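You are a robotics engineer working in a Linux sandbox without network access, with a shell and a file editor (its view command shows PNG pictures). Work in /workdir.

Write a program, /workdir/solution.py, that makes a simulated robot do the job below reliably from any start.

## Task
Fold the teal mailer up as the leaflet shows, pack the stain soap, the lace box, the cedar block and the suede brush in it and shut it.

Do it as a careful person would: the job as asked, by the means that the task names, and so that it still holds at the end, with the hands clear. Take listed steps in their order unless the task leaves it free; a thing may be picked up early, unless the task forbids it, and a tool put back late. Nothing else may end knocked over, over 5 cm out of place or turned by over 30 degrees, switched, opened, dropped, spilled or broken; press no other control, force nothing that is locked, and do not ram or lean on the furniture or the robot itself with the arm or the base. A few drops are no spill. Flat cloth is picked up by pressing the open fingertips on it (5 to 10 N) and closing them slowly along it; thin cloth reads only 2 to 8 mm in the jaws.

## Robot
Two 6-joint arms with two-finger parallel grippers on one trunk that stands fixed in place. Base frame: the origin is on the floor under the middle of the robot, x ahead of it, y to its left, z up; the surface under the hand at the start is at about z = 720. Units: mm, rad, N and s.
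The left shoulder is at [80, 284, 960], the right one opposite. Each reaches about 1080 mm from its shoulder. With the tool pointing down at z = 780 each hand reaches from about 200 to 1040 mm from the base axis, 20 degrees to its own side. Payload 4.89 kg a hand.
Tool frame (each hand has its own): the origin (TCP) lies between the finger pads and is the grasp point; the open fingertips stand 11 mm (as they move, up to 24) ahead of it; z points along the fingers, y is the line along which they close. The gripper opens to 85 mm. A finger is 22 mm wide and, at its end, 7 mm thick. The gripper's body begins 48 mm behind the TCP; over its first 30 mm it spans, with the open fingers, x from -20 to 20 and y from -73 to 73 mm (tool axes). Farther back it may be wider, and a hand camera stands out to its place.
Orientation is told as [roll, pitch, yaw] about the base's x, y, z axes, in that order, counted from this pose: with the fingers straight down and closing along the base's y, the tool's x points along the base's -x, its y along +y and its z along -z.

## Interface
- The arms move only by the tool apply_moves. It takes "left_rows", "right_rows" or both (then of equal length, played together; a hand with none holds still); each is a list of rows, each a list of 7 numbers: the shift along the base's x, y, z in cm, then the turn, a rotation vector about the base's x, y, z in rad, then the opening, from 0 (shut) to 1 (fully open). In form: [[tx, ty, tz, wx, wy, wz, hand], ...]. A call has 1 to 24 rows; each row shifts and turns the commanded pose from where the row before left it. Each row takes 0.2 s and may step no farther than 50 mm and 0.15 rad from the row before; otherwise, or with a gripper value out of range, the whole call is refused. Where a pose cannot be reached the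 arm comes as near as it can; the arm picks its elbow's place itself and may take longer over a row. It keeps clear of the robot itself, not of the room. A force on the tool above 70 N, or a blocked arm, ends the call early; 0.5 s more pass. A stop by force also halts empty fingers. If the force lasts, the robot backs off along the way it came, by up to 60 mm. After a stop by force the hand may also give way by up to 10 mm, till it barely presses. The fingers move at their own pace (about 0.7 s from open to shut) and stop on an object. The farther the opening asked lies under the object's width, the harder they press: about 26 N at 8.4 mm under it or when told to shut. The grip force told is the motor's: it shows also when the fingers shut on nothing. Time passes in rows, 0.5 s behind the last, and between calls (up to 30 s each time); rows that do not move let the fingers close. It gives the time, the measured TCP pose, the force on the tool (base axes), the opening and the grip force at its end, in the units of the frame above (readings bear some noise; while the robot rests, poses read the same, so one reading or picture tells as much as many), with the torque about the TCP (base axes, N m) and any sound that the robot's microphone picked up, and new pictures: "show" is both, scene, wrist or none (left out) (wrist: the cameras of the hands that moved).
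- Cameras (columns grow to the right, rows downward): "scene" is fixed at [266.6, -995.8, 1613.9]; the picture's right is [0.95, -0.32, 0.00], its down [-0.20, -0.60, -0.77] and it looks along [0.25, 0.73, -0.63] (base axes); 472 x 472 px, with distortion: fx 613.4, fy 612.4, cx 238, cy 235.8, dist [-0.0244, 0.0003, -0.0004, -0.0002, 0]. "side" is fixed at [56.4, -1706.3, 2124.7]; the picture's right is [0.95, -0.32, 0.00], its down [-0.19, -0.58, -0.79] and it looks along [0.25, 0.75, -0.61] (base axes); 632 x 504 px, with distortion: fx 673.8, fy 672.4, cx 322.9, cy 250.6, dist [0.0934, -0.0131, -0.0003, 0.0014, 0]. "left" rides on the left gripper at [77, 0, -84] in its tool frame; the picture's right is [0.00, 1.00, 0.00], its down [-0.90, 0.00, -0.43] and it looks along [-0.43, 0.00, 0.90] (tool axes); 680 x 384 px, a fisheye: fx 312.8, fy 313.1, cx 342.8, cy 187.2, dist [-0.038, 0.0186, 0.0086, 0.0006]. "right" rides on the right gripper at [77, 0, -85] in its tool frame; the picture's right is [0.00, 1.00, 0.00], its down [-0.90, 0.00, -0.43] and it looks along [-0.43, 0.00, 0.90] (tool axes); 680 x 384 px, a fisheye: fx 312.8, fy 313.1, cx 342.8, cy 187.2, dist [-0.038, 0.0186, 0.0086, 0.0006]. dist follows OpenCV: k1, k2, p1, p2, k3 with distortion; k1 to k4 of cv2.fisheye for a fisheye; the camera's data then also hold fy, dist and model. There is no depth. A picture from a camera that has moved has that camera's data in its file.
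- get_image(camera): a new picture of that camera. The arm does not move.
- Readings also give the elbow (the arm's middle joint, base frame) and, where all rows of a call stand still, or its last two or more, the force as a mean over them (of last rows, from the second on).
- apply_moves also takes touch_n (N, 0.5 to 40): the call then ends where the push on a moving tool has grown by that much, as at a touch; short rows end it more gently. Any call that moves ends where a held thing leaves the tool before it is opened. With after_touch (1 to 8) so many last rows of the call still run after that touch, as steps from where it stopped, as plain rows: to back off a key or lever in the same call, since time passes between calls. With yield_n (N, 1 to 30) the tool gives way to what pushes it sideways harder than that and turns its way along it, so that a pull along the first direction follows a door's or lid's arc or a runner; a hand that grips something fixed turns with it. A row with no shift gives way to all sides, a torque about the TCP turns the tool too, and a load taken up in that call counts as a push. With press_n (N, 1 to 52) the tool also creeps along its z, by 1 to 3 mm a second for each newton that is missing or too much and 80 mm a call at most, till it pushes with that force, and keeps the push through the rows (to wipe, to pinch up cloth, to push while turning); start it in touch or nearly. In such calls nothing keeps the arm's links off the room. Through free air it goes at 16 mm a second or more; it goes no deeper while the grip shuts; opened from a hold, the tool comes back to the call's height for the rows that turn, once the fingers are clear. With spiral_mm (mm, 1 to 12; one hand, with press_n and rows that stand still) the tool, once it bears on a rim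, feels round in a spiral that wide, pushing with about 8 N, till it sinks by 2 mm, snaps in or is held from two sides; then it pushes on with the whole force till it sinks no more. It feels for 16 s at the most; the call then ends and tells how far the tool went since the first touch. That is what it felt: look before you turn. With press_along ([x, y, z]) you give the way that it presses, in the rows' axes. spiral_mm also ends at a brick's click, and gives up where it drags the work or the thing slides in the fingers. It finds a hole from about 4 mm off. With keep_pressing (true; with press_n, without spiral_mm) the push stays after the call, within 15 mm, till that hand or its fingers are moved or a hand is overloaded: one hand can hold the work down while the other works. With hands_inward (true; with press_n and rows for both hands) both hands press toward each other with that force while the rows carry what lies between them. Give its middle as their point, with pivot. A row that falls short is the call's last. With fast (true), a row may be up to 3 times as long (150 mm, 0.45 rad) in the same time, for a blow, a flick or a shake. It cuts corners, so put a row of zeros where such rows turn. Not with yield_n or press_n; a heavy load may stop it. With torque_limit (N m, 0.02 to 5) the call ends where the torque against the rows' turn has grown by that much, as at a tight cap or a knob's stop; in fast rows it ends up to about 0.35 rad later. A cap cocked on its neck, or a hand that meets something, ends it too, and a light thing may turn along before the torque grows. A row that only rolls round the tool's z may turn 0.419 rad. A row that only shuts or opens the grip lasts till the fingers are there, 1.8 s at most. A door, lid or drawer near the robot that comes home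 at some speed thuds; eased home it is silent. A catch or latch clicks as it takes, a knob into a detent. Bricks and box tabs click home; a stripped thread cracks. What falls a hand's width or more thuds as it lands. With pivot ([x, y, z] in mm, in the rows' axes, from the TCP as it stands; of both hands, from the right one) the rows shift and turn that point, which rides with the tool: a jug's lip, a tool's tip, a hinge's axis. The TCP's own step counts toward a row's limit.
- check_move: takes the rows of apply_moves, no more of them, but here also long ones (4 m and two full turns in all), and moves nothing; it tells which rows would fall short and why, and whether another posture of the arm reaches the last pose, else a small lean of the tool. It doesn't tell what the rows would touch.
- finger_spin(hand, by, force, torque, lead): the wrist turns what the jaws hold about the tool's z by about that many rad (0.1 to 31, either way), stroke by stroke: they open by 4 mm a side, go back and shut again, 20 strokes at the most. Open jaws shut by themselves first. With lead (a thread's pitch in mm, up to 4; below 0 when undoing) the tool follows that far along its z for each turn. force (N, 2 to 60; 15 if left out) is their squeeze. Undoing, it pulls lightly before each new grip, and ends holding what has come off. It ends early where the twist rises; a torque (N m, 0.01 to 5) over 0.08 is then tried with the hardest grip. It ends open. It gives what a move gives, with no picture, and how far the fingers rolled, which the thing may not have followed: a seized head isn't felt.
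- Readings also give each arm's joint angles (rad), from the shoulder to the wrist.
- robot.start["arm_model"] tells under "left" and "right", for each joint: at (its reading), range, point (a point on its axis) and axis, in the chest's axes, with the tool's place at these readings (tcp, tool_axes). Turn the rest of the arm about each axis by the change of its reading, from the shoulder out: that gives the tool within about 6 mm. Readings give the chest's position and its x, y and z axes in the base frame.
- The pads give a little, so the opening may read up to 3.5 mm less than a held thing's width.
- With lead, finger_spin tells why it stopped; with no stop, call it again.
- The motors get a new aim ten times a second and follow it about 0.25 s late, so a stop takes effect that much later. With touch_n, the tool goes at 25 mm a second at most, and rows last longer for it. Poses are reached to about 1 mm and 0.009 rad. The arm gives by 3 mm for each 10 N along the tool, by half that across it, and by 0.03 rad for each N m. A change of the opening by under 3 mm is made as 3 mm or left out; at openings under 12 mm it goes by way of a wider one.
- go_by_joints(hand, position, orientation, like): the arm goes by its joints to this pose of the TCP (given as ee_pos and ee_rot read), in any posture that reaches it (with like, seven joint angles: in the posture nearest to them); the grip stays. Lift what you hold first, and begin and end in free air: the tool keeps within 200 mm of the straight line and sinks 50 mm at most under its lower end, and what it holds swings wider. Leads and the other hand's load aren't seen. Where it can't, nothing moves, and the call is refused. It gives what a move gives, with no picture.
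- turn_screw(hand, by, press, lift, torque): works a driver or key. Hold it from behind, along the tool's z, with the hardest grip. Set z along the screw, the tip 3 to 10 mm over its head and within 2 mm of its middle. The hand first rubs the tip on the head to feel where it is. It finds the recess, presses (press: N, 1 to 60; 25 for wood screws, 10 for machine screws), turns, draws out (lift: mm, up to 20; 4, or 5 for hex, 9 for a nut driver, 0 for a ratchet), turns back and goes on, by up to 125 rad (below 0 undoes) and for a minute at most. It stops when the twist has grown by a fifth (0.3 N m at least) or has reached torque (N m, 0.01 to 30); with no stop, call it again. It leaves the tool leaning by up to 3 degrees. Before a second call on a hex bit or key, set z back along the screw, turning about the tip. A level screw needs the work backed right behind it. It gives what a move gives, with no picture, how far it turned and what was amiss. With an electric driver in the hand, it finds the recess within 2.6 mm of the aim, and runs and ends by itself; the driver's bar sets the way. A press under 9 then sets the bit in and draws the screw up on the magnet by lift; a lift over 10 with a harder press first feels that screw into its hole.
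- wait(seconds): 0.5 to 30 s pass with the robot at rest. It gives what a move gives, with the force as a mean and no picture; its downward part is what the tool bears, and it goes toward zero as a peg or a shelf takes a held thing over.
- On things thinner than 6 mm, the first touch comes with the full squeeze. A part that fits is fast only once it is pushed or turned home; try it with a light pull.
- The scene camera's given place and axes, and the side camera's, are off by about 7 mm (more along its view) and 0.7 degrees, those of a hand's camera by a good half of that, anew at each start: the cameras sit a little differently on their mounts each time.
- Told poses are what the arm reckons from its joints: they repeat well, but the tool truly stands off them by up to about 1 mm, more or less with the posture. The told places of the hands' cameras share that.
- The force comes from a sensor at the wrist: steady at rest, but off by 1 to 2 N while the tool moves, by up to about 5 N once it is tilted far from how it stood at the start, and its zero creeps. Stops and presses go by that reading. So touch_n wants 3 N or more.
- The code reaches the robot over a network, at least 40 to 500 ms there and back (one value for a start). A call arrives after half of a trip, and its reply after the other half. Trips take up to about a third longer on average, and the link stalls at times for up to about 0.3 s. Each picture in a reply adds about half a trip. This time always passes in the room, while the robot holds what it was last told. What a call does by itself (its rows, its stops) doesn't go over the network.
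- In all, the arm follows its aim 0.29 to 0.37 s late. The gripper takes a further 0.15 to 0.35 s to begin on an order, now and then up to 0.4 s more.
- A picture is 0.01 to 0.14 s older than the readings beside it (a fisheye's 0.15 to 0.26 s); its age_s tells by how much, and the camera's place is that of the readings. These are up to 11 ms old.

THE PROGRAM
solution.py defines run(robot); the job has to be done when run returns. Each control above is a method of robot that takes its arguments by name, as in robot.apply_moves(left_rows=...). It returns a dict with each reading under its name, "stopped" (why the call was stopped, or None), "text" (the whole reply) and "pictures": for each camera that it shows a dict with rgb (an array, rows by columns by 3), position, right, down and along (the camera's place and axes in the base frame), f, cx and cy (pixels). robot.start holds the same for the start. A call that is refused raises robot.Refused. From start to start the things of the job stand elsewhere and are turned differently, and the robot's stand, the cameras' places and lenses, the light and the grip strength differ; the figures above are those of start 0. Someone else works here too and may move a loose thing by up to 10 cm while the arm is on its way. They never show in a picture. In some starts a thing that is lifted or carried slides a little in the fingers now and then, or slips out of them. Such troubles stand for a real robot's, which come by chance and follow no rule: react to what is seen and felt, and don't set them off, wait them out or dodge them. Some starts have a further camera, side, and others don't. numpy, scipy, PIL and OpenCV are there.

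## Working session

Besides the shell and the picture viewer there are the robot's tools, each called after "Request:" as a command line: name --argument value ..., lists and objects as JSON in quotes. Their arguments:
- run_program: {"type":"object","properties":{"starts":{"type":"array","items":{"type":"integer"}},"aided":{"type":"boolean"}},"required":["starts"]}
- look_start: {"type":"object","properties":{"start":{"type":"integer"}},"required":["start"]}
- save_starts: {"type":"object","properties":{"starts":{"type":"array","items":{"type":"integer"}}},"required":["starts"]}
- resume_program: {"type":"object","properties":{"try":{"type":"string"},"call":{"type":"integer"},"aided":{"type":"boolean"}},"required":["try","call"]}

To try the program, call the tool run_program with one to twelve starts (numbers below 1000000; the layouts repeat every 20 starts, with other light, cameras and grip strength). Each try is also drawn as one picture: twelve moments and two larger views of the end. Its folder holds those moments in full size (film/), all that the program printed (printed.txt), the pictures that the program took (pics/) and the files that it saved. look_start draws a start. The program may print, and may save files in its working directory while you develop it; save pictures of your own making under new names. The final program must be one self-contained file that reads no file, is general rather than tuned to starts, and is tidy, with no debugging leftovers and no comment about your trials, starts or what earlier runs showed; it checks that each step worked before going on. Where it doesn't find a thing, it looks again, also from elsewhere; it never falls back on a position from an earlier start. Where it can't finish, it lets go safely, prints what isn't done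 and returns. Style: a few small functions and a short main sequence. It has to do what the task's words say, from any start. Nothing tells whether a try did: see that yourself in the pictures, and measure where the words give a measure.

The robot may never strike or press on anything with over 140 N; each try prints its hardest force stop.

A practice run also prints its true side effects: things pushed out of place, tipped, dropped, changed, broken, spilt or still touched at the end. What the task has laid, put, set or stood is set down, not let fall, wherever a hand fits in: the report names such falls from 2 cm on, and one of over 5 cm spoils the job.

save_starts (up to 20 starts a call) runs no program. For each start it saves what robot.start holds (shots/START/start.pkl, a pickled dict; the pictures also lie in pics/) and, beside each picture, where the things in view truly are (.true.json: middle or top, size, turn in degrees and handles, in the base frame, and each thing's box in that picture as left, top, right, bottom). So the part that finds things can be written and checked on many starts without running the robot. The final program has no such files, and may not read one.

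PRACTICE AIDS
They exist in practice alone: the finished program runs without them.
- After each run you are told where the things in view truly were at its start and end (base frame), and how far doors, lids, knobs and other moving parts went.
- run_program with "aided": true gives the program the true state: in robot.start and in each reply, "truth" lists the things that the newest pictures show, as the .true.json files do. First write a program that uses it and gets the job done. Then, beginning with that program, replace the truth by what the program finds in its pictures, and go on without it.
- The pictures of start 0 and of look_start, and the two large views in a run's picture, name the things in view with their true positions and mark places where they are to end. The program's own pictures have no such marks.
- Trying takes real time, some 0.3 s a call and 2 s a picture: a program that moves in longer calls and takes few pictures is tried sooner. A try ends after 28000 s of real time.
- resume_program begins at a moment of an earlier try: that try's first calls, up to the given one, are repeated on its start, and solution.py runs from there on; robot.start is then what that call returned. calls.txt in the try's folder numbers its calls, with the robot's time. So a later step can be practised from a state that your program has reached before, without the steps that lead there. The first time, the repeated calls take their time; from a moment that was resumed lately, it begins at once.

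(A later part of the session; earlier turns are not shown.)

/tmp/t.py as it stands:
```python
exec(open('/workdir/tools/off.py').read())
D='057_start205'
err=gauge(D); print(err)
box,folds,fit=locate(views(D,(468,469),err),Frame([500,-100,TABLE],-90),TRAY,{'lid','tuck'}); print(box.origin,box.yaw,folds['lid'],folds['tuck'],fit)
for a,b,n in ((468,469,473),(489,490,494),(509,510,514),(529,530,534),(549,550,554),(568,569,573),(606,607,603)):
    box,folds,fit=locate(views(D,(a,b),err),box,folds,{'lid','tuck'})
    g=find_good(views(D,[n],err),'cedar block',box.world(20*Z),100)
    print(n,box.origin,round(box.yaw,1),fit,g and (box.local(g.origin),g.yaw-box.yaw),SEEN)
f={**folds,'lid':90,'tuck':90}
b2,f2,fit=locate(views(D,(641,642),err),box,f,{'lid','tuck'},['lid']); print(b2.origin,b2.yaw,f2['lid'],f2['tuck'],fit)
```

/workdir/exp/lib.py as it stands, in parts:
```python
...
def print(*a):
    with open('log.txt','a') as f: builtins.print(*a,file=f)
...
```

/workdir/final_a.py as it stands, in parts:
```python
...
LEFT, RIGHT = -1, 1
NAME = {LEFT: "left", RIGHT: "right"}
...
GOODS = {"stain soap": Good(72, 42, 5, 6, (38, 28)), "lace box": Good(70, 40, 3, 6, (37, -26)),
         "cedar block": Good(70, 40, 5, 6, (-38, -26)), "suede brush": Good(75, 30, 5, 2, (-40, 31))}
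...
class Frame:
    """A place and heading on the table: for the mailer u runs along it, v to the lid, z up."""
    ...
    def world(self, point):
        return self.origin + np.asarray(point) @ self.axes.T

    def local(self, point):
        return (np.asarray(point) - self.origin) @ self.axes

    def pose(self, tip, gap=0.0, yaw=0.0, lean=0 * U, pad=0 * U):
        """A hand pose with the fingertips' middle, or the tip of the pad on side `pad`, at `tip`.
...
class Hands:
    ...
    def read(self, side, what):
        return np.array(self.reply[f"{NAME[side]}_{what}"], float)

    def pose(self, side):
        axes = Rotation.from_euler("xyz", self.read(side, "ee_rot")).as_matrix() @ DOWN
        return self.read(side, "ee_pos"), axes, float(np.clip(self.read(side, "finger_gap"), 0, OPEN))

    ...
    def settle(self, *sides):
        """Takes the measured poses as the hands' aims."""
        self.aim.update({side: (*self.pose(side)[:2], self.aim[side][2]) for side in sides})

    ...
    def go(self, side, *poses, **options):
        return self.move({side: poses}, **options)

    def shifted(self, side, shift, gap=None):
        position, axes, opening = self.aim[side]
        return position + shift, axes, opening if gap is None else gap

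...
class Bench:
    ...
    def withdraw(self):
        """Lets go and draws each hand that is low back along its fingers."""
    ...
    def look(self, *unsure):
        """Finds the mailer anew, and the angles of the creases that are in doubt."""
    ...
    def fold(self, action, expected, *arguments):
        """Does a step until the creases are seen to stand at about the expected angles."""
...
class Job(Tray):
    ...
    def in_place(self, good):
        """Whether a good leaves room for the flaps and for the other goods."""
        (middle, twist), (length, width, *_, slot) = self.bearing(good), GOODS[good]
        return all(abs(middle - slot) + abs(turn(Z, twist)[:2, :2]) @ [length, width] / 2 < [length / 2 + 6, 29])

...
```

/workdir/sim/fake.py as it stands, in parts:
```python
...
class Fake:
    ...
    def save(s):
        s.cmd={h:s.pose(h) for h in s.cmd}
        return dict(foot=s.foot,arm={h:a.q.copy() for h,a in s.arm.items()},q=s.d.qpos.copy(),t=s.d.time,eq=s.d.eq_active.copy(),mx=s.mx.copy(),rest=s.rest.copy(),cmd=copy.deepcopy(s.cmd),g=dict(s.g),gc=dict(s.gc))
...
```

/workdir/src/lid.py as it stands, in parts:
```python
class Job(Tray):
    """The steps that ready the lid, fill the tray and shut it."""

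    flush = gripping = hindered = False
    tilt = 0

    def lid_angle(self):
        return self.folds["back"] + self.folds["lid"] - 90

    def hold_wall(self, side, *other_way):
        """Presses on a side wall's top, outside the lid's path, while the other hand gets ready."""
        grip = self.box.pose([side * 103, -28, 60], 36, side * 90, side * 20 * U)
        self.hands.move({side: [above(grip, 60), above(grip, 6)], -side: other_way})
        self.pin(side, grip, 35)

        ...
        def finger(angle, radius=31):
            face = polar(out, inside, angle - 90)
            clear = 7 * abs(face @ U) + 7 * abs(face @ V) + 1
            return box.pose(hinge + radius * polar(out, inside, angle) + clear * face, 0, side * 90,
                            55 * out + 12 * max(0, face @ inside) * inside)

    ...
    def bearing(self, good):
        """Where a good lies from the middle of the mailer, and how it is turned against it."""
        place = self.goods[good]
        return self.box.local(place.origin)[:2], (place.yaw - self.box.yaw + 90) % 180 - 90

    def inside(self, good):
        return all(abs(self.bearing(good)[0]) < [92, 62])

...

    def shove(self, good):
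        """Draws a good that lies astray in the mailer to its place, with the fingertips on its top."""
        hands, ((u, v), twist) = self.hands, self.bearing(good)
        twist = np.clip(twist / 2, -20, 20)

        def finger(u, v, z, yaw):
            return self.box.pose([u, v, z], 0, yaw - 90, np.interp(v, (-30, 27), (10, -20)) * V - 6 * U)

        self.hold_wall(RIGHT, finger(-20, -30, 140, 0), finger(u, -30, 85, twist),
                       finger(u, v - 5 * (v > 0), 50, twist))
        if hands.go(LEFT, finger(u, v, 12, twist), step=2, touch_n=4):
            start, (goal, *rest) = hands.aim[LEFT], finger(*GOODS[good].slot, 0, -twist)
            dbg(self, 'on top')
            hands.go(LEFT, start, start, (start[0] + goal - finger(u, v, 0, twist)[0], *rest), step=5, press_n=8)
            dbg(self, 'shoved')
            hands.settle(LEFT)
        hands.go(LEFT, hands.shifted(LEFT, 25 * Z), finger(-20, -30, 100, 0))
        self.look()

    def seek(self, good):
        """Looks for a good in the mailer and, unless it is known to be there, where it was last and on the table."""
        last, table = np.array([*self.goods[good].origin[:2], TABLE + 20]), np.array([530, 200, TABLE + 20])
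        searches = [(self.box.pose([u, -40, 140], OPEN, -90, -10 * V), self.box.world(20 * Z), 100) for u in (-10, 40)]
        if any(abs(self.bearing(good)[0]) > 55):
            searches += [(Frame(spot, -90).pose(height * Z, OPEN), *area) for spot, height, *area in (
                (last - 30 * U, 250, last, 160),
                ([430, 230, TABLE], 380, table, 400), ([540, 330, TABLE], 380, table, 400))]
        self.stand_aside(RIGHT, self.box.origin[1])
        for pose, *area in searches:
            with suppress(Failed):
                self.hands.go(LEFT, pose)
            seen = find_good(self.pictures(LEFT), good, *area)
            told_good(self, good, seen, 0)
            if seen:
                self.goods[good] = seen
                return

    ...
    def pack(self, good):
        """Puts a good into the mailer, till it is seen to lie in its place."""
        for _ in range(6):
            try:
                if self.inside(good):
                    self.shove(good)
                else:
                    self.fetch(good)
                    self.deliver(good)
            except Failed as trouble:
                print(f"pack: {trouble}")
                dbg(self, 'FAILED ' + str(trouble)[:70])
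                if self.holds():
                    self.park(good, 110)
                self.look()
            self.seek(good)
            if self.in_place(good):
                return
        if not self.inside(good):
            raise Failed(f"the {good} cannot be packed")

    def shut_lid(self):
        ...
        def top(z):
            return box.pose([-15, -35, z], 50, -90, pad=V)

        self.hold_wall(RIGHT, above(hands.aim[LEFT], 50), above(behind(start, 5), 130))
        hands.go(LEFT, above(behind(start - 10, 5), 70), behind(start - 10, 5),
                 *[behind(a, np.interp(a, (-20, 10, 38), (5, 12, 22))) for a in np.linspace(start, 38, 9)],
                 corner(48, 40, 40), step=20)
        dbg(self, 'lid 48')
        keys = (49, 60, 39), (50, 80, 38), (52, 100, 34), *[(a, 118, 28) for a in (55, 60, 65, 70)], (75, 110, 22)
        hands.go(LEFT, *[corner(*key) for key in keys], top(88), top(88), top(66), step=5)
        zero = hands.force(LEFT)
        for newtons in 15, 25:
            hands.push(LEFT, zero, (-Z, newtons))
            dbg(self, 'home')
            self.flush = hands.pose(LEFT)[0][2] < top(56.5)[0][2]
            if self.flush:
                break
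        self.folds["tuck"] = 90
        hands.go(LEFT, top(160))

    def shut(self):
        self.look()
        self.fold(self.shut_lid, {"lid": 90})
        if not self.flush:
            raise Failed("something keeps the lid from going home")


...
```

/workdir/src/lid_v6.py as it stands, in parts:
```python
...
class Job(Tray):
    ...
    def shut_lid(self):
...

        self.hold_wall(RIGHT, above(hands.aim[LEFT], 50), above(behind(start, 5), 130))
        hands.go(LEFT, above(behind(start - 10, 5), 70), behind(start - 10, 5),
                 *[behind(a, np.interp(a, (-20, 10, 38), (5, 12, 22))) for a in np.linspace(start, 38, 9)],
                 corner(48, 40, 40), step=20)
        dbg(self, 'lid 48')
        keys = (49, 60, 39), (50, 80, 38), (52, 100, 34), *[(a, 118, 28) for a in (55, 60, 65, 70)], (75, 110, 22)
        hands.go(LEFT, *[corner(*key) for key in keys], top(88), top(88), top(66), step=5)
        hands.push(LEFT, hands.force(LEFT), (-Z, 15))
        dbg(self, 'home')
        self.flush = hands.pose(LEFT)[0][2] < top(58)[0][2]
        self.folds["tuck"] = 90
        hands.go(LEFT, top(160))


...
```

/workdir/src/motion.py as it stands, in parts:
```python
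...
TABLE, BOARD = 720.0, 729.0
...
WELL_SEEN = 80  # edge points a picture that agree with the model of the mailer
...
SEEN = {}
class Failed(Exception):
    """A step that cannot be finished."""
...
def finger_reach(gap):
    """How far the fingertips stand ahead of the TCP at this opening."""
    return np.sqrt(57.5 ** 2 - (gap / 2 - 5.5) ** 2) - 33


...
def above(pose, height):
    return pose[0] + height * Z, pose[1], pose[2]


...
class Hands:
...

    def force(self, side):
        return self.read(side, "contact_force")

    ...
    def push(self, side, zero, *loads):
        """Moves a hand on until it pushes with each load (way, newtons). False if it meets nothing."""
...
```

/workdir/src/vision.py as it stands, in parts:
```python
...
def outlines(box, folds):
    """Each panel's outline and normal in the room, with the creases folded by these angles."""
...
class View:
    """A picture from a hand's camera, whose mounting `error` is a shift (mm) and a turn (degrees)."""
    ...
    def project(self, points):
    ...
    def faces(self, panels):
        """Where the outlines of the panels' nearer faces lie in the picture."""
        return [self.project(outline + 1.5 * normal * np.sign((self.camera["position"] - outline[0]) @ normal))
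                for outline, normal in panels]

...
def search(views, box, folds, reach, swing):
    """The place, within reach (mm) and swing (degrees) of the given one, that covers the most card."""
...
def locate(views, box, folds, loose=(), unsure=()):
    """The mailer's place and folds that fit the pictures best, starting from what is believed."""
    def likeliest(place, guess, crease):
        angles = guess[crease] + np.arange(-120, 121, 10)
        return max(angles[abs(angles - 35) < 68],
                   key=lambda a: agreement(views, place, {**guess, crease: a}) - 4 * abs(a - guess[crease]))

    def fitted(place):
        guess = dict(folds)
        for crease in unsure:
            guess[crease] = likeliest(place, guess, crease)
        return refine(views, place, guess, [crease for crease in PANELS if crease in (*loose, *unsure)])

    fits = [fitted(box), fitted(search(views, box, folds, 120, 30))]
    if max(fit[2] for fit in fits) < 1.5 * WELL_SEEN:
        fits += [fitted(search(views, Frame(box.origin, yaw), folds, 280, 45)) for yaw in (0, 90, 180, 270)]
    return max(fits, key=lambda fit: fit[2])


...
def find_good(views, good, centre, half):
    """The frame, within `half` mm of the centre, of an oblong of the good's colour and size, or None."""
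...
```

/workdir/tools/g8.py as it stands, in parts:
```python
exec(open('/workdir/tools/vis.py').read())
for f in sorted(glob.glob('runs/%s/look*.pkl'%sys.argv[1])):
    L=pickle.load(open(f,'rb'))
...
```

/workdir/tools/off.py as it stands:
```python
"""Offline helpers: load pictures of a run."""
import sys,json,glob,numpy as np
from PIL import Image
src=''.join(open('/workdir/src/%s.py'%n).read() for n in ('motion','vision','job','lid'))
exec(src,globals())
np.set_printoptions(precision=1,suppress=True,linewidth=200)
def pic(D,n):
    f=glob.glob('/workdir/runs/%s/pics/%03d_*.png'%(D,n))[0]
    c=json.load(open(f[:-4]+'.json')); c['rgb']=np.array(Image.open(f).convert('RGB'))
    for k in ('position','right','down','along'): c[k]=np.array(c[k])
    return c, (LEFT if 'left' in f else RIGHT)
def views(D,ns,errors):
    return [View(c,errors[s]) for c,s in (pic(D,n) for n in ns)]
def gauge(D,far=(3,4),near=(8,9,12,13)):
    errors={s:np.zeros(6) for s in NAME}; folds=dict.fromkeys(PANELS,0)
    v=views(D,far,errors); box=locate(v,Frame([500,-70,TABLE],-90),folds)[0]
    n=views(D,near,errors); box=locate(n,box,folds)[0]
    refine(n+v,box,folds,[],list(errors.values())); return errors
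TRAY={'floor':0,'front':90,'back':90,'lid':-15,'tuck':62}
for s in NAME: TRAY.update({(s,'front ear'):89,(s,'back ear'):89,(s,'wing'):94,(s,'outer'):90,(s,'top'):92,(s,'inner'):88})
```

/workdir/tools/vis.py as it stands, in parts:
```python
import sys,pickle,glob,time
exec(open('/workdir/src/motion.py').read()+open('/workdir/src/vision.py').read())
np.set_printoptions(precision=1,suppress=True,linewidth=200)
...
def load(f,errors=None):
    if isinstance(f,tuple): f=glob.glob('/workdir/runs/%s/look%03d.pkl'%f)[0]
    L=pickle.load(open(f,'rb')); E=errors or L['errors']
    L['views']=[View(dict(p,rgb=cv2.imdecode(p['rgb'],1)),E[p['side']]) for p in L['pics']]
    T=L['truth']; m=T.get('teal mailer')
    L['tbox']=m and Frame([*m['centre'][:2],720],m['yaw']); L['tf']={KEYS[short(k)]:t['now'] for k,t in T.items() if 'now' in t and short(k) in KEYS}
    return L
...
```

```bash
cd /workdir; cat >> /tmp/t.py <<'E'
def overlay(vs,box,folds,sc=4,half=(120,95)):
    out=[]
    for v in vs:
        c=v.project(box.world(30*Z)).astype(int); x0,y0=max(0,c[0]-half[0]),max(0,c[1]-half[1])
        im=cv2.resize(v.camera['rgb'][y0:y0+2*half[1],x0:x0+2*half[0]],None,fx=sc,fy=sc,interpolation=cv2.INTER_CUBIC)
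        for f in v.faces(outlines(box,folds))[:5]:
            for p in f: cv2.circle(im,tuple(np.round((p-[x0,y0]+.5)*sc).astype(int)),1,(255,0,0),-1)
        out.append(im)
    return np.hstack(out)
Image.fromarray(overlay(views(D,(641,642),err),b2,f2,3)).save('/tmp/a.png')
E
python3 /tmp/t.py | tail -1
```

```text
[ 489.6 -120.4  720. ] 276.3128811354084 91.01147493976917 85.84239372417386 202.5
```

View /tmp/a.png

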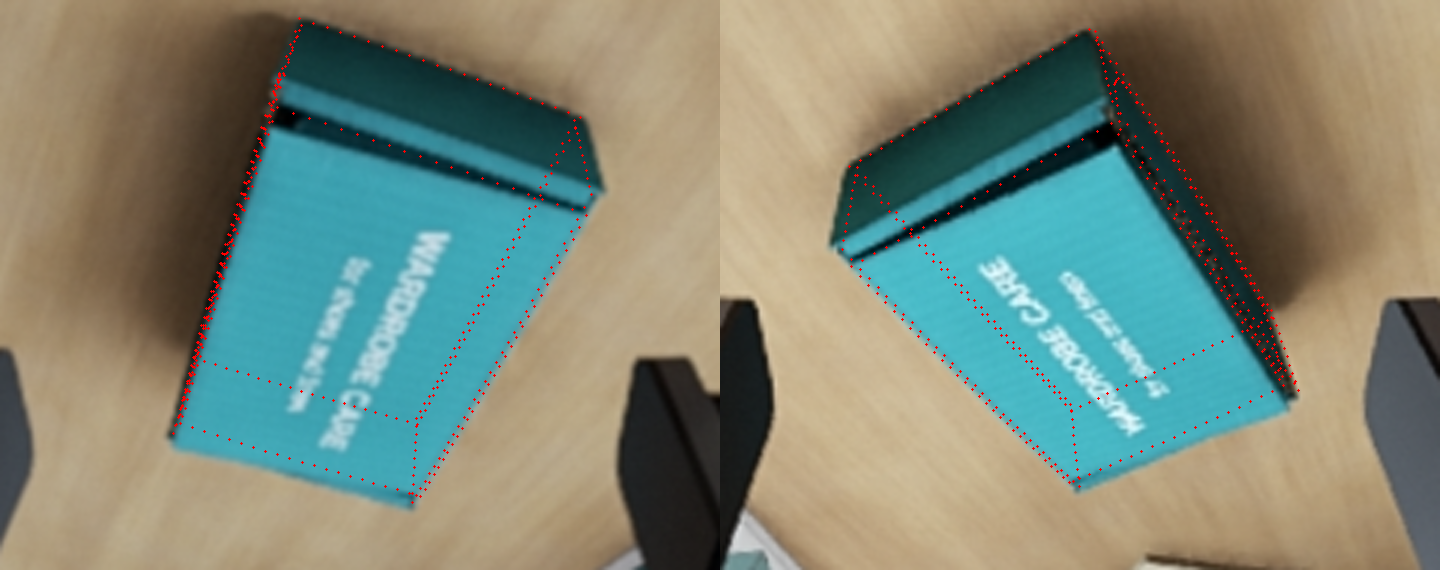

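```bash
cd /workdir; for n in motion vision job lid; do cp src/$n.py src/${n}_v10.py; done
python3 - <<'E'
p='/workdir/src/lid.py'; s=open(p).read()
a=s.index('    def shove(self, good):'); b=s.index('    def seek(self, good):')
s=s[:a]+'''    def fingertips(self, u, v, z, yaw=0):
        """The shut left hand reaching into the mailer, clear of the front wall and the lid."""
        return self.box.pose([u, v, z], 0, yaw - 90, np.interp(v, (-30, 27), (10, -20)) * V - 6 * U)

    def topple(self, v):
        """Feels for a good that stands against the left wall and draws its top inwards. True if there was one."""
        hands = self.hands
        hands.go(LEFT, self.fingertips(-69, v, 85))
        if not hands.go(LEFT, self.fingertips(-69, v, 34), step=3, touch_n=4):
            return False
        dbg(self, 'stands')
        for _ in range(6):
            hands.go(LEFT, hands.aim[LEFT], hands.shifted(LEFT, self.box.axes @ (12 * U)), step=4, press_n=6)
            hands.settle(LEFT)
            dbg(self, 'drawn')
            if hands.aim[LEFT][0][2] < self.fingertips(0, v, 30)[0][2]:
                break
        return True

    def shove(self, good):
        """Draws a good that lies astray in the mailer to its place, with the fingertips on its top."""
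        hands, ((u, v), twist), finger = self.hands, self.bearing(good), self.fingertips
        twist = np.clip(twist / 2, -20, 20)
        self.hold_wall(RIGHT, finger(-20, -30, 140), finger(u, -30, 85, twist))
        if not (u < -45 and self.topple(v)):
            hands.go(LEFT, finger(u, v - 5 * (v > 0), 50, twist))
            if hands.go(LEFT, finger(u, v, 12, twist), step=2, touch_n=4):
                start, (goal, *rest) = hands.aim[LEFT], finger(*GOODS[good].slot, 0, -twist)
                dbg(self, 'on top')
                hands.go(LEFT, start, start, (start[0] + goal - finger(u, v, 0, twist)[0], *rest), step=5, press_n=8)
                dbg(self, 'shoved')
                hands.settle(LEFT)
        hands.go(LEFT, hands.shifted(LEFT, 25 * Z), finger(-20, -30, 100))
        self.look()

'''+s[b:]
open(p,'w').write(s)
E
cat > exp/state.py <<'E'
def restored(robot):
    j = Job(robot); j.box = Frame([506.4, -140.2, 720.0], -90.8)
    j.folds = {'floor':0,'front':90,'back':90,'lid':-18,'tuck':55}
    for s in NAME: j.folds.update({(s,'front ear'):89,(s,'back ear'):89,(s,'wing'):94,(s,'outer'):90,(s,'top'):92,(s,'inner'):88})
    j.loose = {'lid', 'tuck'}
    j.errors[-1][:] = [3.6, 5.4, -5.7, 0.1, -0.1, -0.2]; j.errors[1][:] = [0.5, 4.4, -3.9, 0.3, 0, -0.1]
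    j.goods = {g: Frame(j.box.world([*GOODS[g].slot, 20]), -90.8) for g in GOODS}
    return j
E
cat > exp/t1.py <<'E'

DBG={'drawn':('right',)}
def run(robot):
    j = restored(robot)
    j.seek('cedar block')
    j.pack('cedar block')
    j.seek('lace box')
E
./mk t1
```

```text
(no output)
```

Request:
resume_program --try "057_start205" --call 424 --aided true

```text
start 205: the program ran to its end; ended at 874 s after 59 calls; force stops 1, the hardest at 70 N; side effects: none; picture: runs/058_start205/film.png
truly, at the start (base frame, mm): teal mailer middle [391.0, -86.0, 721.0], turned -97.0 degrees; stain soap middle [704.0, 389.0, 738.0], turned 135.0 degrees; teal mailer inside top [395.0, -86.0, 723.0], turned -97.0 degrees; lace box middle [655.0, 334.0, 737.0], turned 129.0 degrees; cedar block middle [594.0, 290.0, 737.0], turned 135.0 degrees; suede brush middle [545.0, 235.0, 737.0], turned 129.0 degrees; teal mailer lid middle [570.0, -107.0, 721.0], turned to -0.0 degrees (shut 90.0, open 0.0); goods board middle [624.0, 312.0, 724.0], turned 132.0 degrees; teal mailer back wall middle [481.0, -97.0, 721.0], turned to -0.0 degrees (shut 90.0, open 0.0); teal mailer right lid wing middle [558.0, -215.0, 721.0], turned to 0.0 degrees (shut 90.0, open 0.0); teal mailer tuck flap middle [654.0, -117.0, 721.0], turned to -0.0 degrees (shut 90.0, open 0.0); teal mailer right back ear middle [465.0, -218.0, 721.0], turned to 0.0 degrees (shut 90.0, open 0.0); teal mailer left lid wing middle [584.0, 0.0, 721.0], turned to 0.0 degrees (shut 90.0, open 0.0); teal mailer left back ear middle [494.0, 25.0, 721.0], turned to 0.0 degrees (shut 90.0, open 0.0); teal mailer right outer wall middle [376.0, -212.0, 721.0], turned to 0.0 degrees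 (shut 90.0, open 0.0); teal mailer right wall top middle [372.0, -244.0, 721.0], turned to 0.0 degrees (shut 90.0, open 0.0)
truly, at the end (base frame, mm): teal mailer middle [509.0, -138.0, 721.0], turned -91.0 degrees; stain soap middle [536.0, -175.0, 732.0], turned 90.0 degrees; teal mailer inside top [513.0, -138.0, 723.0], turned -91.0 degrees; lace box middle [484.0, -172.0, 731.0], turned 90.0 degrees; cedar block middle [482.0, -98.0, 731.0], turned 90.0 degrees; suede brush middle [545.0, 235.0, 737.0], turned 129.0 degrees; teal mailer front wall middle [448.0, -138.0, 750.0], turned to 89.4 degrees (shut 90.0, open 0.0); teal mailer lid middle [592.0, -139.0, 836.0], turned to -19.6 degrees (shut 90.0, open 0.0); teal mailer left wall top middle [510.0, -43.0, 779.0], turned to 92.3 degrees (shut 90.0, open 0.0); teal mailer left lid wing middle [573.0, -54.0, 844.0], turned to 95.8 degrees (shut 90.0, open 0.0); teal mailer tuck flap middle [598.0, -139.0, 913.0], turned to 54.1 degrees (shut 90.0, open 0.0); teal mailer right wall top middle [509.0, -234.0, 780.0], turned to 90.4 degrees (shut 90.0, open 0.0); teal mailer right lid wing middle [572.0, -224.0, 844.0], turned to 95.1 degrees (shut 90.0, open 0.0); teal mailer left front ear middle [476.0, -43.0, 750.0], turned to 89.5 degrees (shut 90.0, open 0.0); teal mailer left inner wall middle [510.0, -47.0, 751.0], turned to 87.0 degrees (shut 90.0, open 0.0); teal mailer left outer wall middle [510.0, -40.0, 751.0], turned to 89.5 degrees (shut 90.0, open 0.0)
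truly, parts that move: teal mailer lid turns from 90 (shut) to 0 (open) degrees: -0 at the start, -37.7 to 16.5 on the way, -19.6 at the end; teal mailer back wall turns from 90 (shut) to 0 (open) degrees: -0 at the start, -0 to 138.5 on the way, 89.6 at the end; teal mailer right lid wing turns from 90 (shut) to 0 (open) degrees: 0 at the start, 0 to 166.5 on the way, 95.1 at the end; teal mailer tuck flap turns from 90 (shut) to 0 (open) degrees: -0 at the start, -0 to 113.6 on the way, 54.1 at the end; teal mailer right back ear turns from 90 (shut) to 0 (open) degrees: 0 at the start, -6 to 155.5 on the way, 89.5 at the end; teal mailer left lid wing turns from 90 (shut) to 0 (open) degrees: 0 at the start, 0 to 168.7 on the way, 95.8 at the end; teal mailer left back ear turns from 90 (shut) to 0 (open) degrees: 0 at the start, -6 to 156.8 on the way, 89.5 at the end; teal mailer right outer wall turns from 90 (shut) to 0 (open) degrees: 0 at the start, 0 to 90.6 on the way, 89.5 at the end
```

```bash
cd /workdir; ./lg 058; cd runs/058_start205/pics; ls | grep png | tr '\n' ' '
```

```text
== 058_start205
 cedar#0 h=0 sc 42 at [-58 -39] -8 err [-0.9 -8.5] -8 z757
 stands t=809 |l [-69 -40 71] F[0 0 0] g0 |r [102 -27 57] F[-1 -3 38] g38 
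 drawn t=811 |l [-56 -42 62] F[-1 0 1] g0 |r [102 -26 57] F[-1 -3 38] g38 |box [-2.2 2.6] -0.2 
 drawn t=813 |l [-43 -43 53] F[-1 1 0] g0 |r [102 -26 57] F[-1 -3 38] g38 |box [-2.2 2.6] -0.2 
 drawn t=814 |l [-30 -45 45] F[-1 1 0] g0 |r [102 -26 57] F[-1 -3 38] g38 |box [-2.2 2.6] 0.8 
 drawn t=816 |l [-17 -47 35] F[-1 1 0] g0 |r [102 -26 57] F[-1 -3 38] g38 |box [-2.2 2.6] 0.8 
 drawn t=818 |l [-5 -47 26] F[-2 3 0] g0 |r [103 -26 57] F[-1 -3 38] g38 |box [-2.2 2.6] 0.8 
look#1 t=826 n=154 at [507 -139] -91 err [-1.4 2 ] -0.3 moved [-1 1]
 cedar#2 h=0 sc 80 at [-52 -38] 1 err [0 -3.4] 0 z731
 on top t=854 |l [-52 -38 22] F[-1 1 0] g0 |r [102 -26 57] F[-1 -2 36] g38 
 shoved t=856 |l [-39 -26 21] F[-2 -2 8] g0 |r [103 -26 57] F[0 -1 34] g38 
look#3 t=864 n=142 at [507 -140] -91 err [-1.9 1.7] -0.2 moved [1 0]
 cedar#4 h=0 sc 86 at [-39 -27] 1 err [-0.7 -2.9] 0 z731
 lace #5 h=0 sc 90 at [33 -24] 1 err [-0.7 -0.9] 0 z731
474_left.png 478_left.png 488_right.png 491_right.png 493_right.png 495_right.png 497_right.png 503_left.png 504_right.png 508_left.png 526_left.png 527_right.png 531_left.png 535_left.png 
```

```bash
cd /workdir; cat > /tmp/t2.py <<'E'
exec(open('/workdir/tools/off.py').read())
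import pickle,os
from multiprocessing import Pool
def one(D):
    P=[pickle.load(open(f,'rb')) for f in sorted(glob.glob(D+'/look*.pkl'))]
    P=[p for p in P if p['tag']=='good' and p['good']=='suede brush' and p['half']==100]
    if not P: return None
    L=P[-1]; box=Frame(*L['box'])
    vs=[View(dict(p,rgb=cv2.imdecode(p['rgb'],1)),L['errors'][p['side']]) for p in L['pics']]
    j=Job.__new__(Job); j.box=box; j.goods={}; s=os.path.basename(D)
    for g in GOODS:
        f=j.goods[g]=find_good(vs,g,box.world(20*Z),100)
        if not f: s+=' | NONE'; continue
        t=L['truth'].get(g)
        s+=' | %s %.0f%s%s'%((box.local(f.origin)[:2]-GOODS[g].slot).round().astype(int),SEEN[g],'' if j.in_place(g) else ' OUT','' if not t or np.linalg.norm((f.origin-t['centre'])[:2])<5 else ' err%.0f'%np.linalg.norm((f.origin-t['centre'])[:2]))
    return s
with Pool(4) as p:
    for s in p.map(one,sorted(glob.glob('/workdir/runs/05[0-6]_*')+glob.glob('/workdir/runs/04[5-9]_*'))):
        if s: print(s.replace('[ ','[').replace('  ',' '))
E
python3 /tmp/t2.py
```

```text
045_start10 | [-79  0] 82 OUT | [5 56] 81 OUT | [80 -1] 84 OUT | [ 3 -57] 89 OUT
045_start11 | [-79  1] 87 OUT | [4 55] 70 OUT | [80 0] 87 OUT | [-10 -53] 67 OUT
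045_start2 | [-76  2] 88 OUT | [4 57] 84 OUT | [77 0] 87 OUT | [ 5 -56] 91 OUT
045_start9 | [-79  1] 85 OUT | [3 56] 81 OUT | [79 -1] 85 OUT | [-10 -54] 82 OUT
047_start12 | [-78 -2] 90 OUT | [2 58] 77 OUT | [79 1] 87 OUT | [ 1 -59] 88 OUT
047_start13 | [-77  1] 82 OUT | [3 56] 81 OUT | [78 -1] 84 OUT | [ 1 -58] 73 OUT
047_start17 | [-79  0] 92 OUT | [3 55] 85 OUT | [77 -4] 87 OUT | [ 1 -59] 85 OUT
047_start3 | [-78  3] 86 OUT | [1 58] 81 OUT | [77 1] 88 OUT | [-1 -56] 74 OUT
047_start5 | [-81  4] 86 OUT | [2 56] 80 OUT | [78 1] 88 OUT | [-1 -56] 66 OUT
047_start8 | [-78  3] 86 OUT | [2 53] 84 OUT | [77 -2] 87 OUT | [ 1 -55] 74 OUT
048_start0 | [-1 -1] 69 | [0 -1] 89 | [5 -1] 85 | [2 -1] 64
048_start1 | [-2 4] 74 | NONE | [1 -1] 84 | [-5 -2] 67
048_start14 | [-1 2] 82 | [1 -1] 87 | [2 1] 85 | [-2 0] 60
048_start15 | [-1 2] 76 | [3 0] 88 | [3 2] 86 | [0 -1] 61
048_start19 | [-1 -2] 68 | [3 -2] 85 | [1 0] 86 | [-3 0] 54
048_start4 | [1 -3] 88 | [1 -1] 87 | [3 0] 84 | [-3 -1] 57
049_start1 | [-4 -2] 80 | [0 1] 88 | [2 -1] 86 | [3 -1] 63 err5
049_start23 | [-1 -3] 70 | [1 0] 87 | [3 -1] 87 | [4 -1] 70
049_start29 | [-1 -2] 82 | [2 -1] 86 | [3 -2] 84 | [-2 -3] 64
049_start31 | [-3 -2] 76 | [0 0] 86 | [3 -1] 86 | [2 -2] 57 err5
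049_start38 | [0 0] 59 | [0 2] 78 | [4 -2] 84 | [-1 -4] 57
049_start42 | [-4 1] 77 | [1 0] 87 | [2 -1] 85 | [3 2] 64
052_start38 | [1 0] 64 | [1 1] 85 | [4 -1] 84 | [5 -4] 55 err6
052_start47 | [-3 1] 76 | [2 -1] 89 | [3 -1] 85 | [-2 -2] 66
052_start56 | [-3 0] 89 | [-1 2] 89 | [2 0] 87 | [4 -1] 62
052_start66 | [-3 -3] 73 | [-1 -1] 79 | [2 -1] 84 | [1 -1] 61
052_start73 | [-2 0] 79 | [1 -3] 87 | [2 0] 85 | [4 -1] 68
054_start70 | NONE | [4 0] 89 | [5 -2] 86 | [-1 -3] 70
055_start82 | [-3 2] 61 | [2 1] 86 | [2 -2] 85 | [3 -3] 48
055_start85 | [-2 -2] 82 | [1 1] 89 | [3 -2] 87 | [-2 -1] 43
055_start87 | [-3 -1] 88 | [0 1] 91 | [2 -1] 87 | [3 -1] 54
055_start93 | [1 -3] 76 | [0 0] 85 | [4 0] 85 | [-3 0] 73
055_start96 | [-3 -2] 88 | [0 0] 80 | [1 -1] 86 | [-2 -3] 60
056_start100 | [-1 -4] 77 | [1 0] 86 | [5 -3] 85 | [-2 -4] 62 err5
056_start101 | [2 -3] 82 | [2 -2] 88 | [4 -1] 86 | [3 -2] 68
056_start103 | [-1 -2] 74 | [1 0] 85 | [3 -2] 85 | [-3 -2] 64
056_start104 | [-1 -2] 80 | [2 0] 92 | [3 1] 88 | [-2 -1] 66
056_start106 | [0 -3] 63 | [1 0] 78 | [2 1] 86 | [-3 0] 62
056_start108 | [-1 2] 79 | [1 0] 89 | [3 -2] 87 | [4 -1] 55
056_start109 | [0 -4] 76 | [2 -1] 88 | [3 -3] 87 | [-3 -4] 43
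056_start110 | [-3 0] 83 | [0 0] 88 | [4 -1] 85 | [-2 -3] 65
056_start111 | [-1 -3] 71 | [0 0] 86 | [4 -2] 86 | [-2 0] 51
056_start112 | [-3 2] 77 | [1 0] 86 | [4 -1] 84 | [3 -2] 67
056_start114 | [-2 -1] 75 | [1 1] 88 | [4 -1] 84 | [2 -2] 64
056_start115 | [-2 -1] 47 | [1 1] 88 | [4 -1] 88 | [2 -2] 61
```

```bash
cd /workdir; cat > /tmp/t3.py <<'E'
import pickle,glob,cv2,numpy as np
from PIL import Image
out=[]
for D in ('048_start1','054_start70'):
    P=[pickle.load(open(f,'rb')) for f in sorted(glob.glob('/workdir/runs/'+D+'/look*.pkl'))]
    L=[p for p in P if p['tag']=='good' and p['good']=='suede brush' and p['half']==100][-1]
    out.append(cv2.imdecode(L['pics'][0]['rgb'],1))
Image.fromarray(np.hstack(out)).save('/tmp/a.png')
E
python3 /tmp/t3.py
```

```text
(no output)
```

View /tmp/a.png

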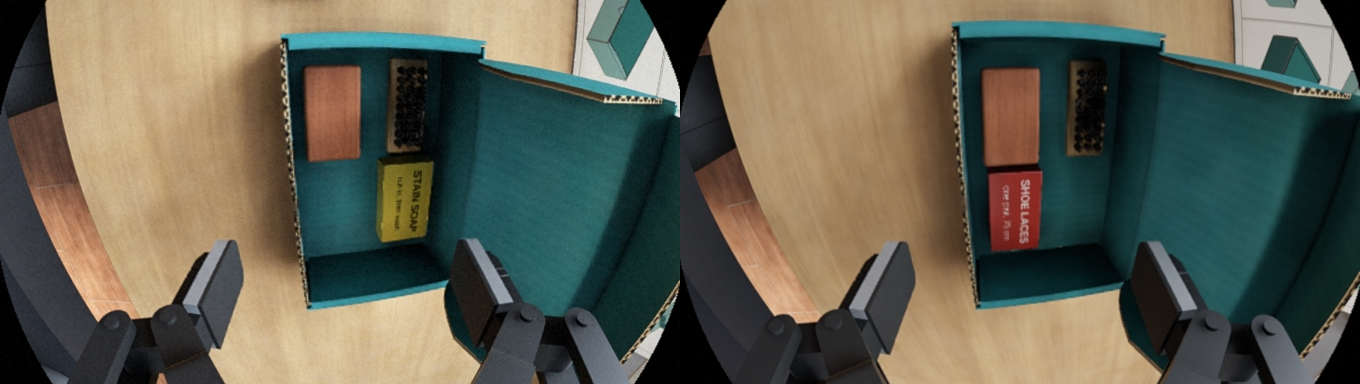

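```bash
cd /workdir; G='stain|FAILED|STOP|slid|lifted' W=150 ./lg 054 70 | tail -22; G='lace|FAILED|STOP' W=150 ./lg 048 1 | tail -12
```

```text
== 054_start70
 lifted 20.9N t=893 |l [-146 20 31] F[0 0 -1] g70 |r [341 -73 260] F[0 1 0] g85 
 lifted 0.0N t=924 |l [-207 -32 31] F[0 0 0] g35 |r [341 -73 260] F[1 0 -1] g85 
 FAILED the cedar block stayed behind t=924 |l [-207 -32 31] F[0 0 0] g35 |r [341 -73 260] F[1 0 -1] g85 
 lifted 20.8N t=962 |l [-209 -32 31] F[0 0 0] g40 |r [340 -76 260] F[1 0 -1] g85 
 slid 1.5 t=964 |l [-175 -41 43] F[-1 0 0] g40 |r [340 -76 260] F[1 0 0] g85 
 FAILED a place is out of reach t=985 |l [-498 -203 159] F[0 0 0] g56 |r [341 -75 260] F[1 0 -1] g85 
 lifted 20.9N t=1030 |l [-558 -223 37] F[0 0 -1] g30 |r [340 -78 260] F[1 0 0] g85 
 lifted 21.2N t=1059 |l [-204 -43 27] F[-1 0 0] g30 |r [340 -78 260] F[1 1 0] g85 
 slid 0.0 t=1064 |l [-175 -41 43] F[0 0 0] g30 |r [340 -78 260] F[1 1 0] g85 
flush True
 lace #22 h=0 NOT SEEN [447.0, 6.0, 728.0]
 lace #23 h=0 NOT SEEN [447.0, 6.0, 728.0]
 lace #24 h=0 NOT SEEN [447.0, 6.0, 728.0]
 lace #25 h=0 NOT SEEN [447.0, 6.0, 728.0]
 lace #26 h=0 NOT SEEN [447.0, 6.0, 728.0]
 lace #27 h=0 NOT SEEN [447.0, 6.0, 728.0]
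 lace #28 h=0 NOT SEEN [447.0, 6.0, 728.0]
 lace #29 h=0 NOT SEEN [447.0, 6.0, 728.0]
 lace #30 h=0 NOT SEEN [447.0, 6.0, 728.0]
 lace #31 h=0 NOT SEEN [447.0, 6.0, 728.0]
 lace #32 h=0 NOT SEEN [447.0, 6.0, 728.0]
The mailer is folded, packed and shut.
```

```bash
cd /workdir; python3 - <<'E'
p='/workdir/src/lid.py'; s=open(p).read()
def rep(a,b):
    global s
    assert s.count(a)==1,a
    s=s.replace(a,b)
rep('''        dbg(self, 'stands')
        for _ in range(6):
            hands.go(LEFT, hands.aim[LEFT], hands.shifted(LEFT, self.box.axes @ (12 * U)), step=4, press_n=6)
            hands.settle(LEFT)
            dbg(self, 'drawn')
            if hands.aim[LEFT][0][2] < self.fingertips(0, v, 30)[0][2]:
                break
''','''        dbg(self, 'stands')
        for _ in range(6):
            hands.go(LEFT, hands.aim[LEFT], hands.shifted(LEFT, self.box.axes @ (12 * U)), step=4, press_n=6)
            hands.settle(LEFT)
            dbg(self, 'drawn')
            if (hands.force(LEFT) - zero)[2] < 2 or hands.tip_height(LEFT) < 30:
                break
''')
rep('''        hands.go(LEFT, self.fingertips(-69, v, 85))
''','''        hands.go(LEFT, self.fingertips(-69, v, 85))
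        zero = hands.force(LEFT)
''')
rep('''        for _ in range(6):
            try:
                if self.inside(good):''','''        for _ in range(7):
            if self.in_place(good):
                return
            try:
                if self.inside(good):''')
rep('''            self.seek(good)
            if self.in_place(good):
                return
        if not self.inside(good):''','''            self.seek(good)
        if not self.inside(good):''')
rep('''        zero = hands.force(LEFT)
        for newtons in 15, 25:
            hands.push(LEFT, zero, (-Z, newtons))
            dbg(self, 'home')
            self.flush = hands.pose(LEFT)[0][2] < top(56.5)[0][2]
            if self.flush:
                break
        self.folds["tuck"] = 90
''','''        hands.push(LEFT, hands.force(LEFT), (-Z, 15))
        dbg(self, 'home')
        self.folds["tuck"] = 90
''')
a=s.index('    def shut(self):'); b=s.index('\n\ndef run(robot)')
s=s[:a]+'''    def press_home(self):
        """Feels whether the lid lies flush with the walls, and presses on it till it does."""
        hands, over, under = self.hands, *[self.box.pose([0, -42, z], 0, -90) for z in (100, 50)]
        hands.go(LEFT, above(over, 60))
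        for newtons in 20, 30, 0:
            hands.go(LEFT, over)
            zero = hands.force(LEFT)
            hands.go(LEFT, above(over, -20), touch_n=3) or hands.go(LEFT, under, step=2, touch_n=3)
            dbg(self, 'feel %.1f' % hands.tip_height(LEFT))
            if hands.tip_height(LEFT) < 64:
                return self.withdraw()
            hands.push(LEFT, zero, (-Z, newtons))
        raise Failed("something keeps the lid from going home")

    def shut(self):
        """Shuts the lid, once no good has been pushed out of its place by a later one."""
        for good in GOODS:
            self.seek(good)
            self.pack(good)
        self.look()
        self.fold(self.shut_lid, {"lid": 90})
        self.press_home()
'''+s[b:]
rep("    flush = gripping = hindered = False","    gripping = hindered = False")
open(p,'w').write(s)
p='/workdir/src/motion.py'; s=open(p).read()
rep('''    def force(self, side):''','''    def tip_height(self, side):
        position, axes, gap = self.pose(side)
        return position[2] + finger_reach(gap) * axes[2, 2] - TABLE

    def force(self, side):''')
open(p,'w').write(s)
p='/workdir/src/vision.py'; s=open(p).read()
rep('''    if max(fit[2] for fit in fits) < 1.5 * WELL_SEEN:
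        fits += [fitted(search(views, Frame(box.origin, yaw), folds, 280, 45)) for yaw in (0, 90, 180, 270)]
    return max(fits, key=lambda fit: fit[2])''','''    if max(fit[2] for fit in fits) < 1.5 * WELL_SEEN:
        fits += [fitted(search(views, Frame(box.origin, yaw), folds, 280, 45)) for yaw in (0, 90, 180, 270)]
    # The shut mailer looks the same turned round, so a fit that is far turned has to be clearly better.
    return max(fits, key=lambda fit: fit[2] * (7 + fit[0].axes[0] @ box.axes[0]))''')
open(p,'w').write(s)
E
cat > exp/d1.py <<'E'

import random as _r, os as _os
RNG=_r.Random(_os.urandom(4)); DROP={}; DONE=set()
_follow=Job.follow; _deliver=Job.deliver
def follow(self):
    _follow(self)
    if DROP.get('good') not in DONE:
        DONE.add(DROP['good']); DROP['row']=RNG.choice(ROWS)
def deliver(self, good):
    DROP['good']=good; _deliver(self, good)
Job.follow=follow; Job.deliver=deliver
ROWS=[3,4,4,5,5,5,6,6,7]
class Dropper:
    def __init__(s,r): s.r=r
    def __getattr__(s,k): return getattr(s.r,k)
    def apply_moves(s,**k):
        row=DROP.pop('row',None)
        if row is not None:
            log('DROP',DROP['good'],'row',row)
            k['left_rows']=[r if i<row else r[:6]+[r[6]+0.1] for i,r in enumerate(k['left_rows'])]
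        return s.r.apply_moves(**k)
_run=run
def run(robot): _run(Dropper(robot))
E
echo > exp/state.py; ./mk d1
```

```text
(no output)
```

```bash
cd /workdir; cp src/vision_v10.py src/vision.py; python3 - <<'E'
p='/workdir/src/lid.py'; s=open(p).read()
a=s.index('    def press_home(self):'); b=s.index('    def shut(self):')
s=s[:a]+'''    def press_home(self):
        """Feels whether the lid lies flush with the walls, and presses on it till it does."""
        # The shut mailer looks the same turned round, but its front is still the side near the robot.
        hands, over = self.hands, Frame(self.box.origin, self.box.yaw % 180 - 180).pose([0, -42, 95], 0, -90)
        hands.go(LEFT, above(over, 60))
        for newtons in 20, 30, 0:
            hands.go(LEFT, over)
            zero = hands.force(LEFT)
            hands.go(LEFT, above(over, -45), step=3, touch_n=3)
            dbg(self, 'feel %.1f' % hands.tip_height(LEFT))
            if hands.tip_height(LEFT) < 65:
                return self.withdraw()
            hands.push(LEFT, zero, (-Z, newtons))
        raise Failed("something keeps the lid from going home")

'''+s[b:]
open(p,'w').write(s)
E
./mk d1
```

```text
(no output)
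```

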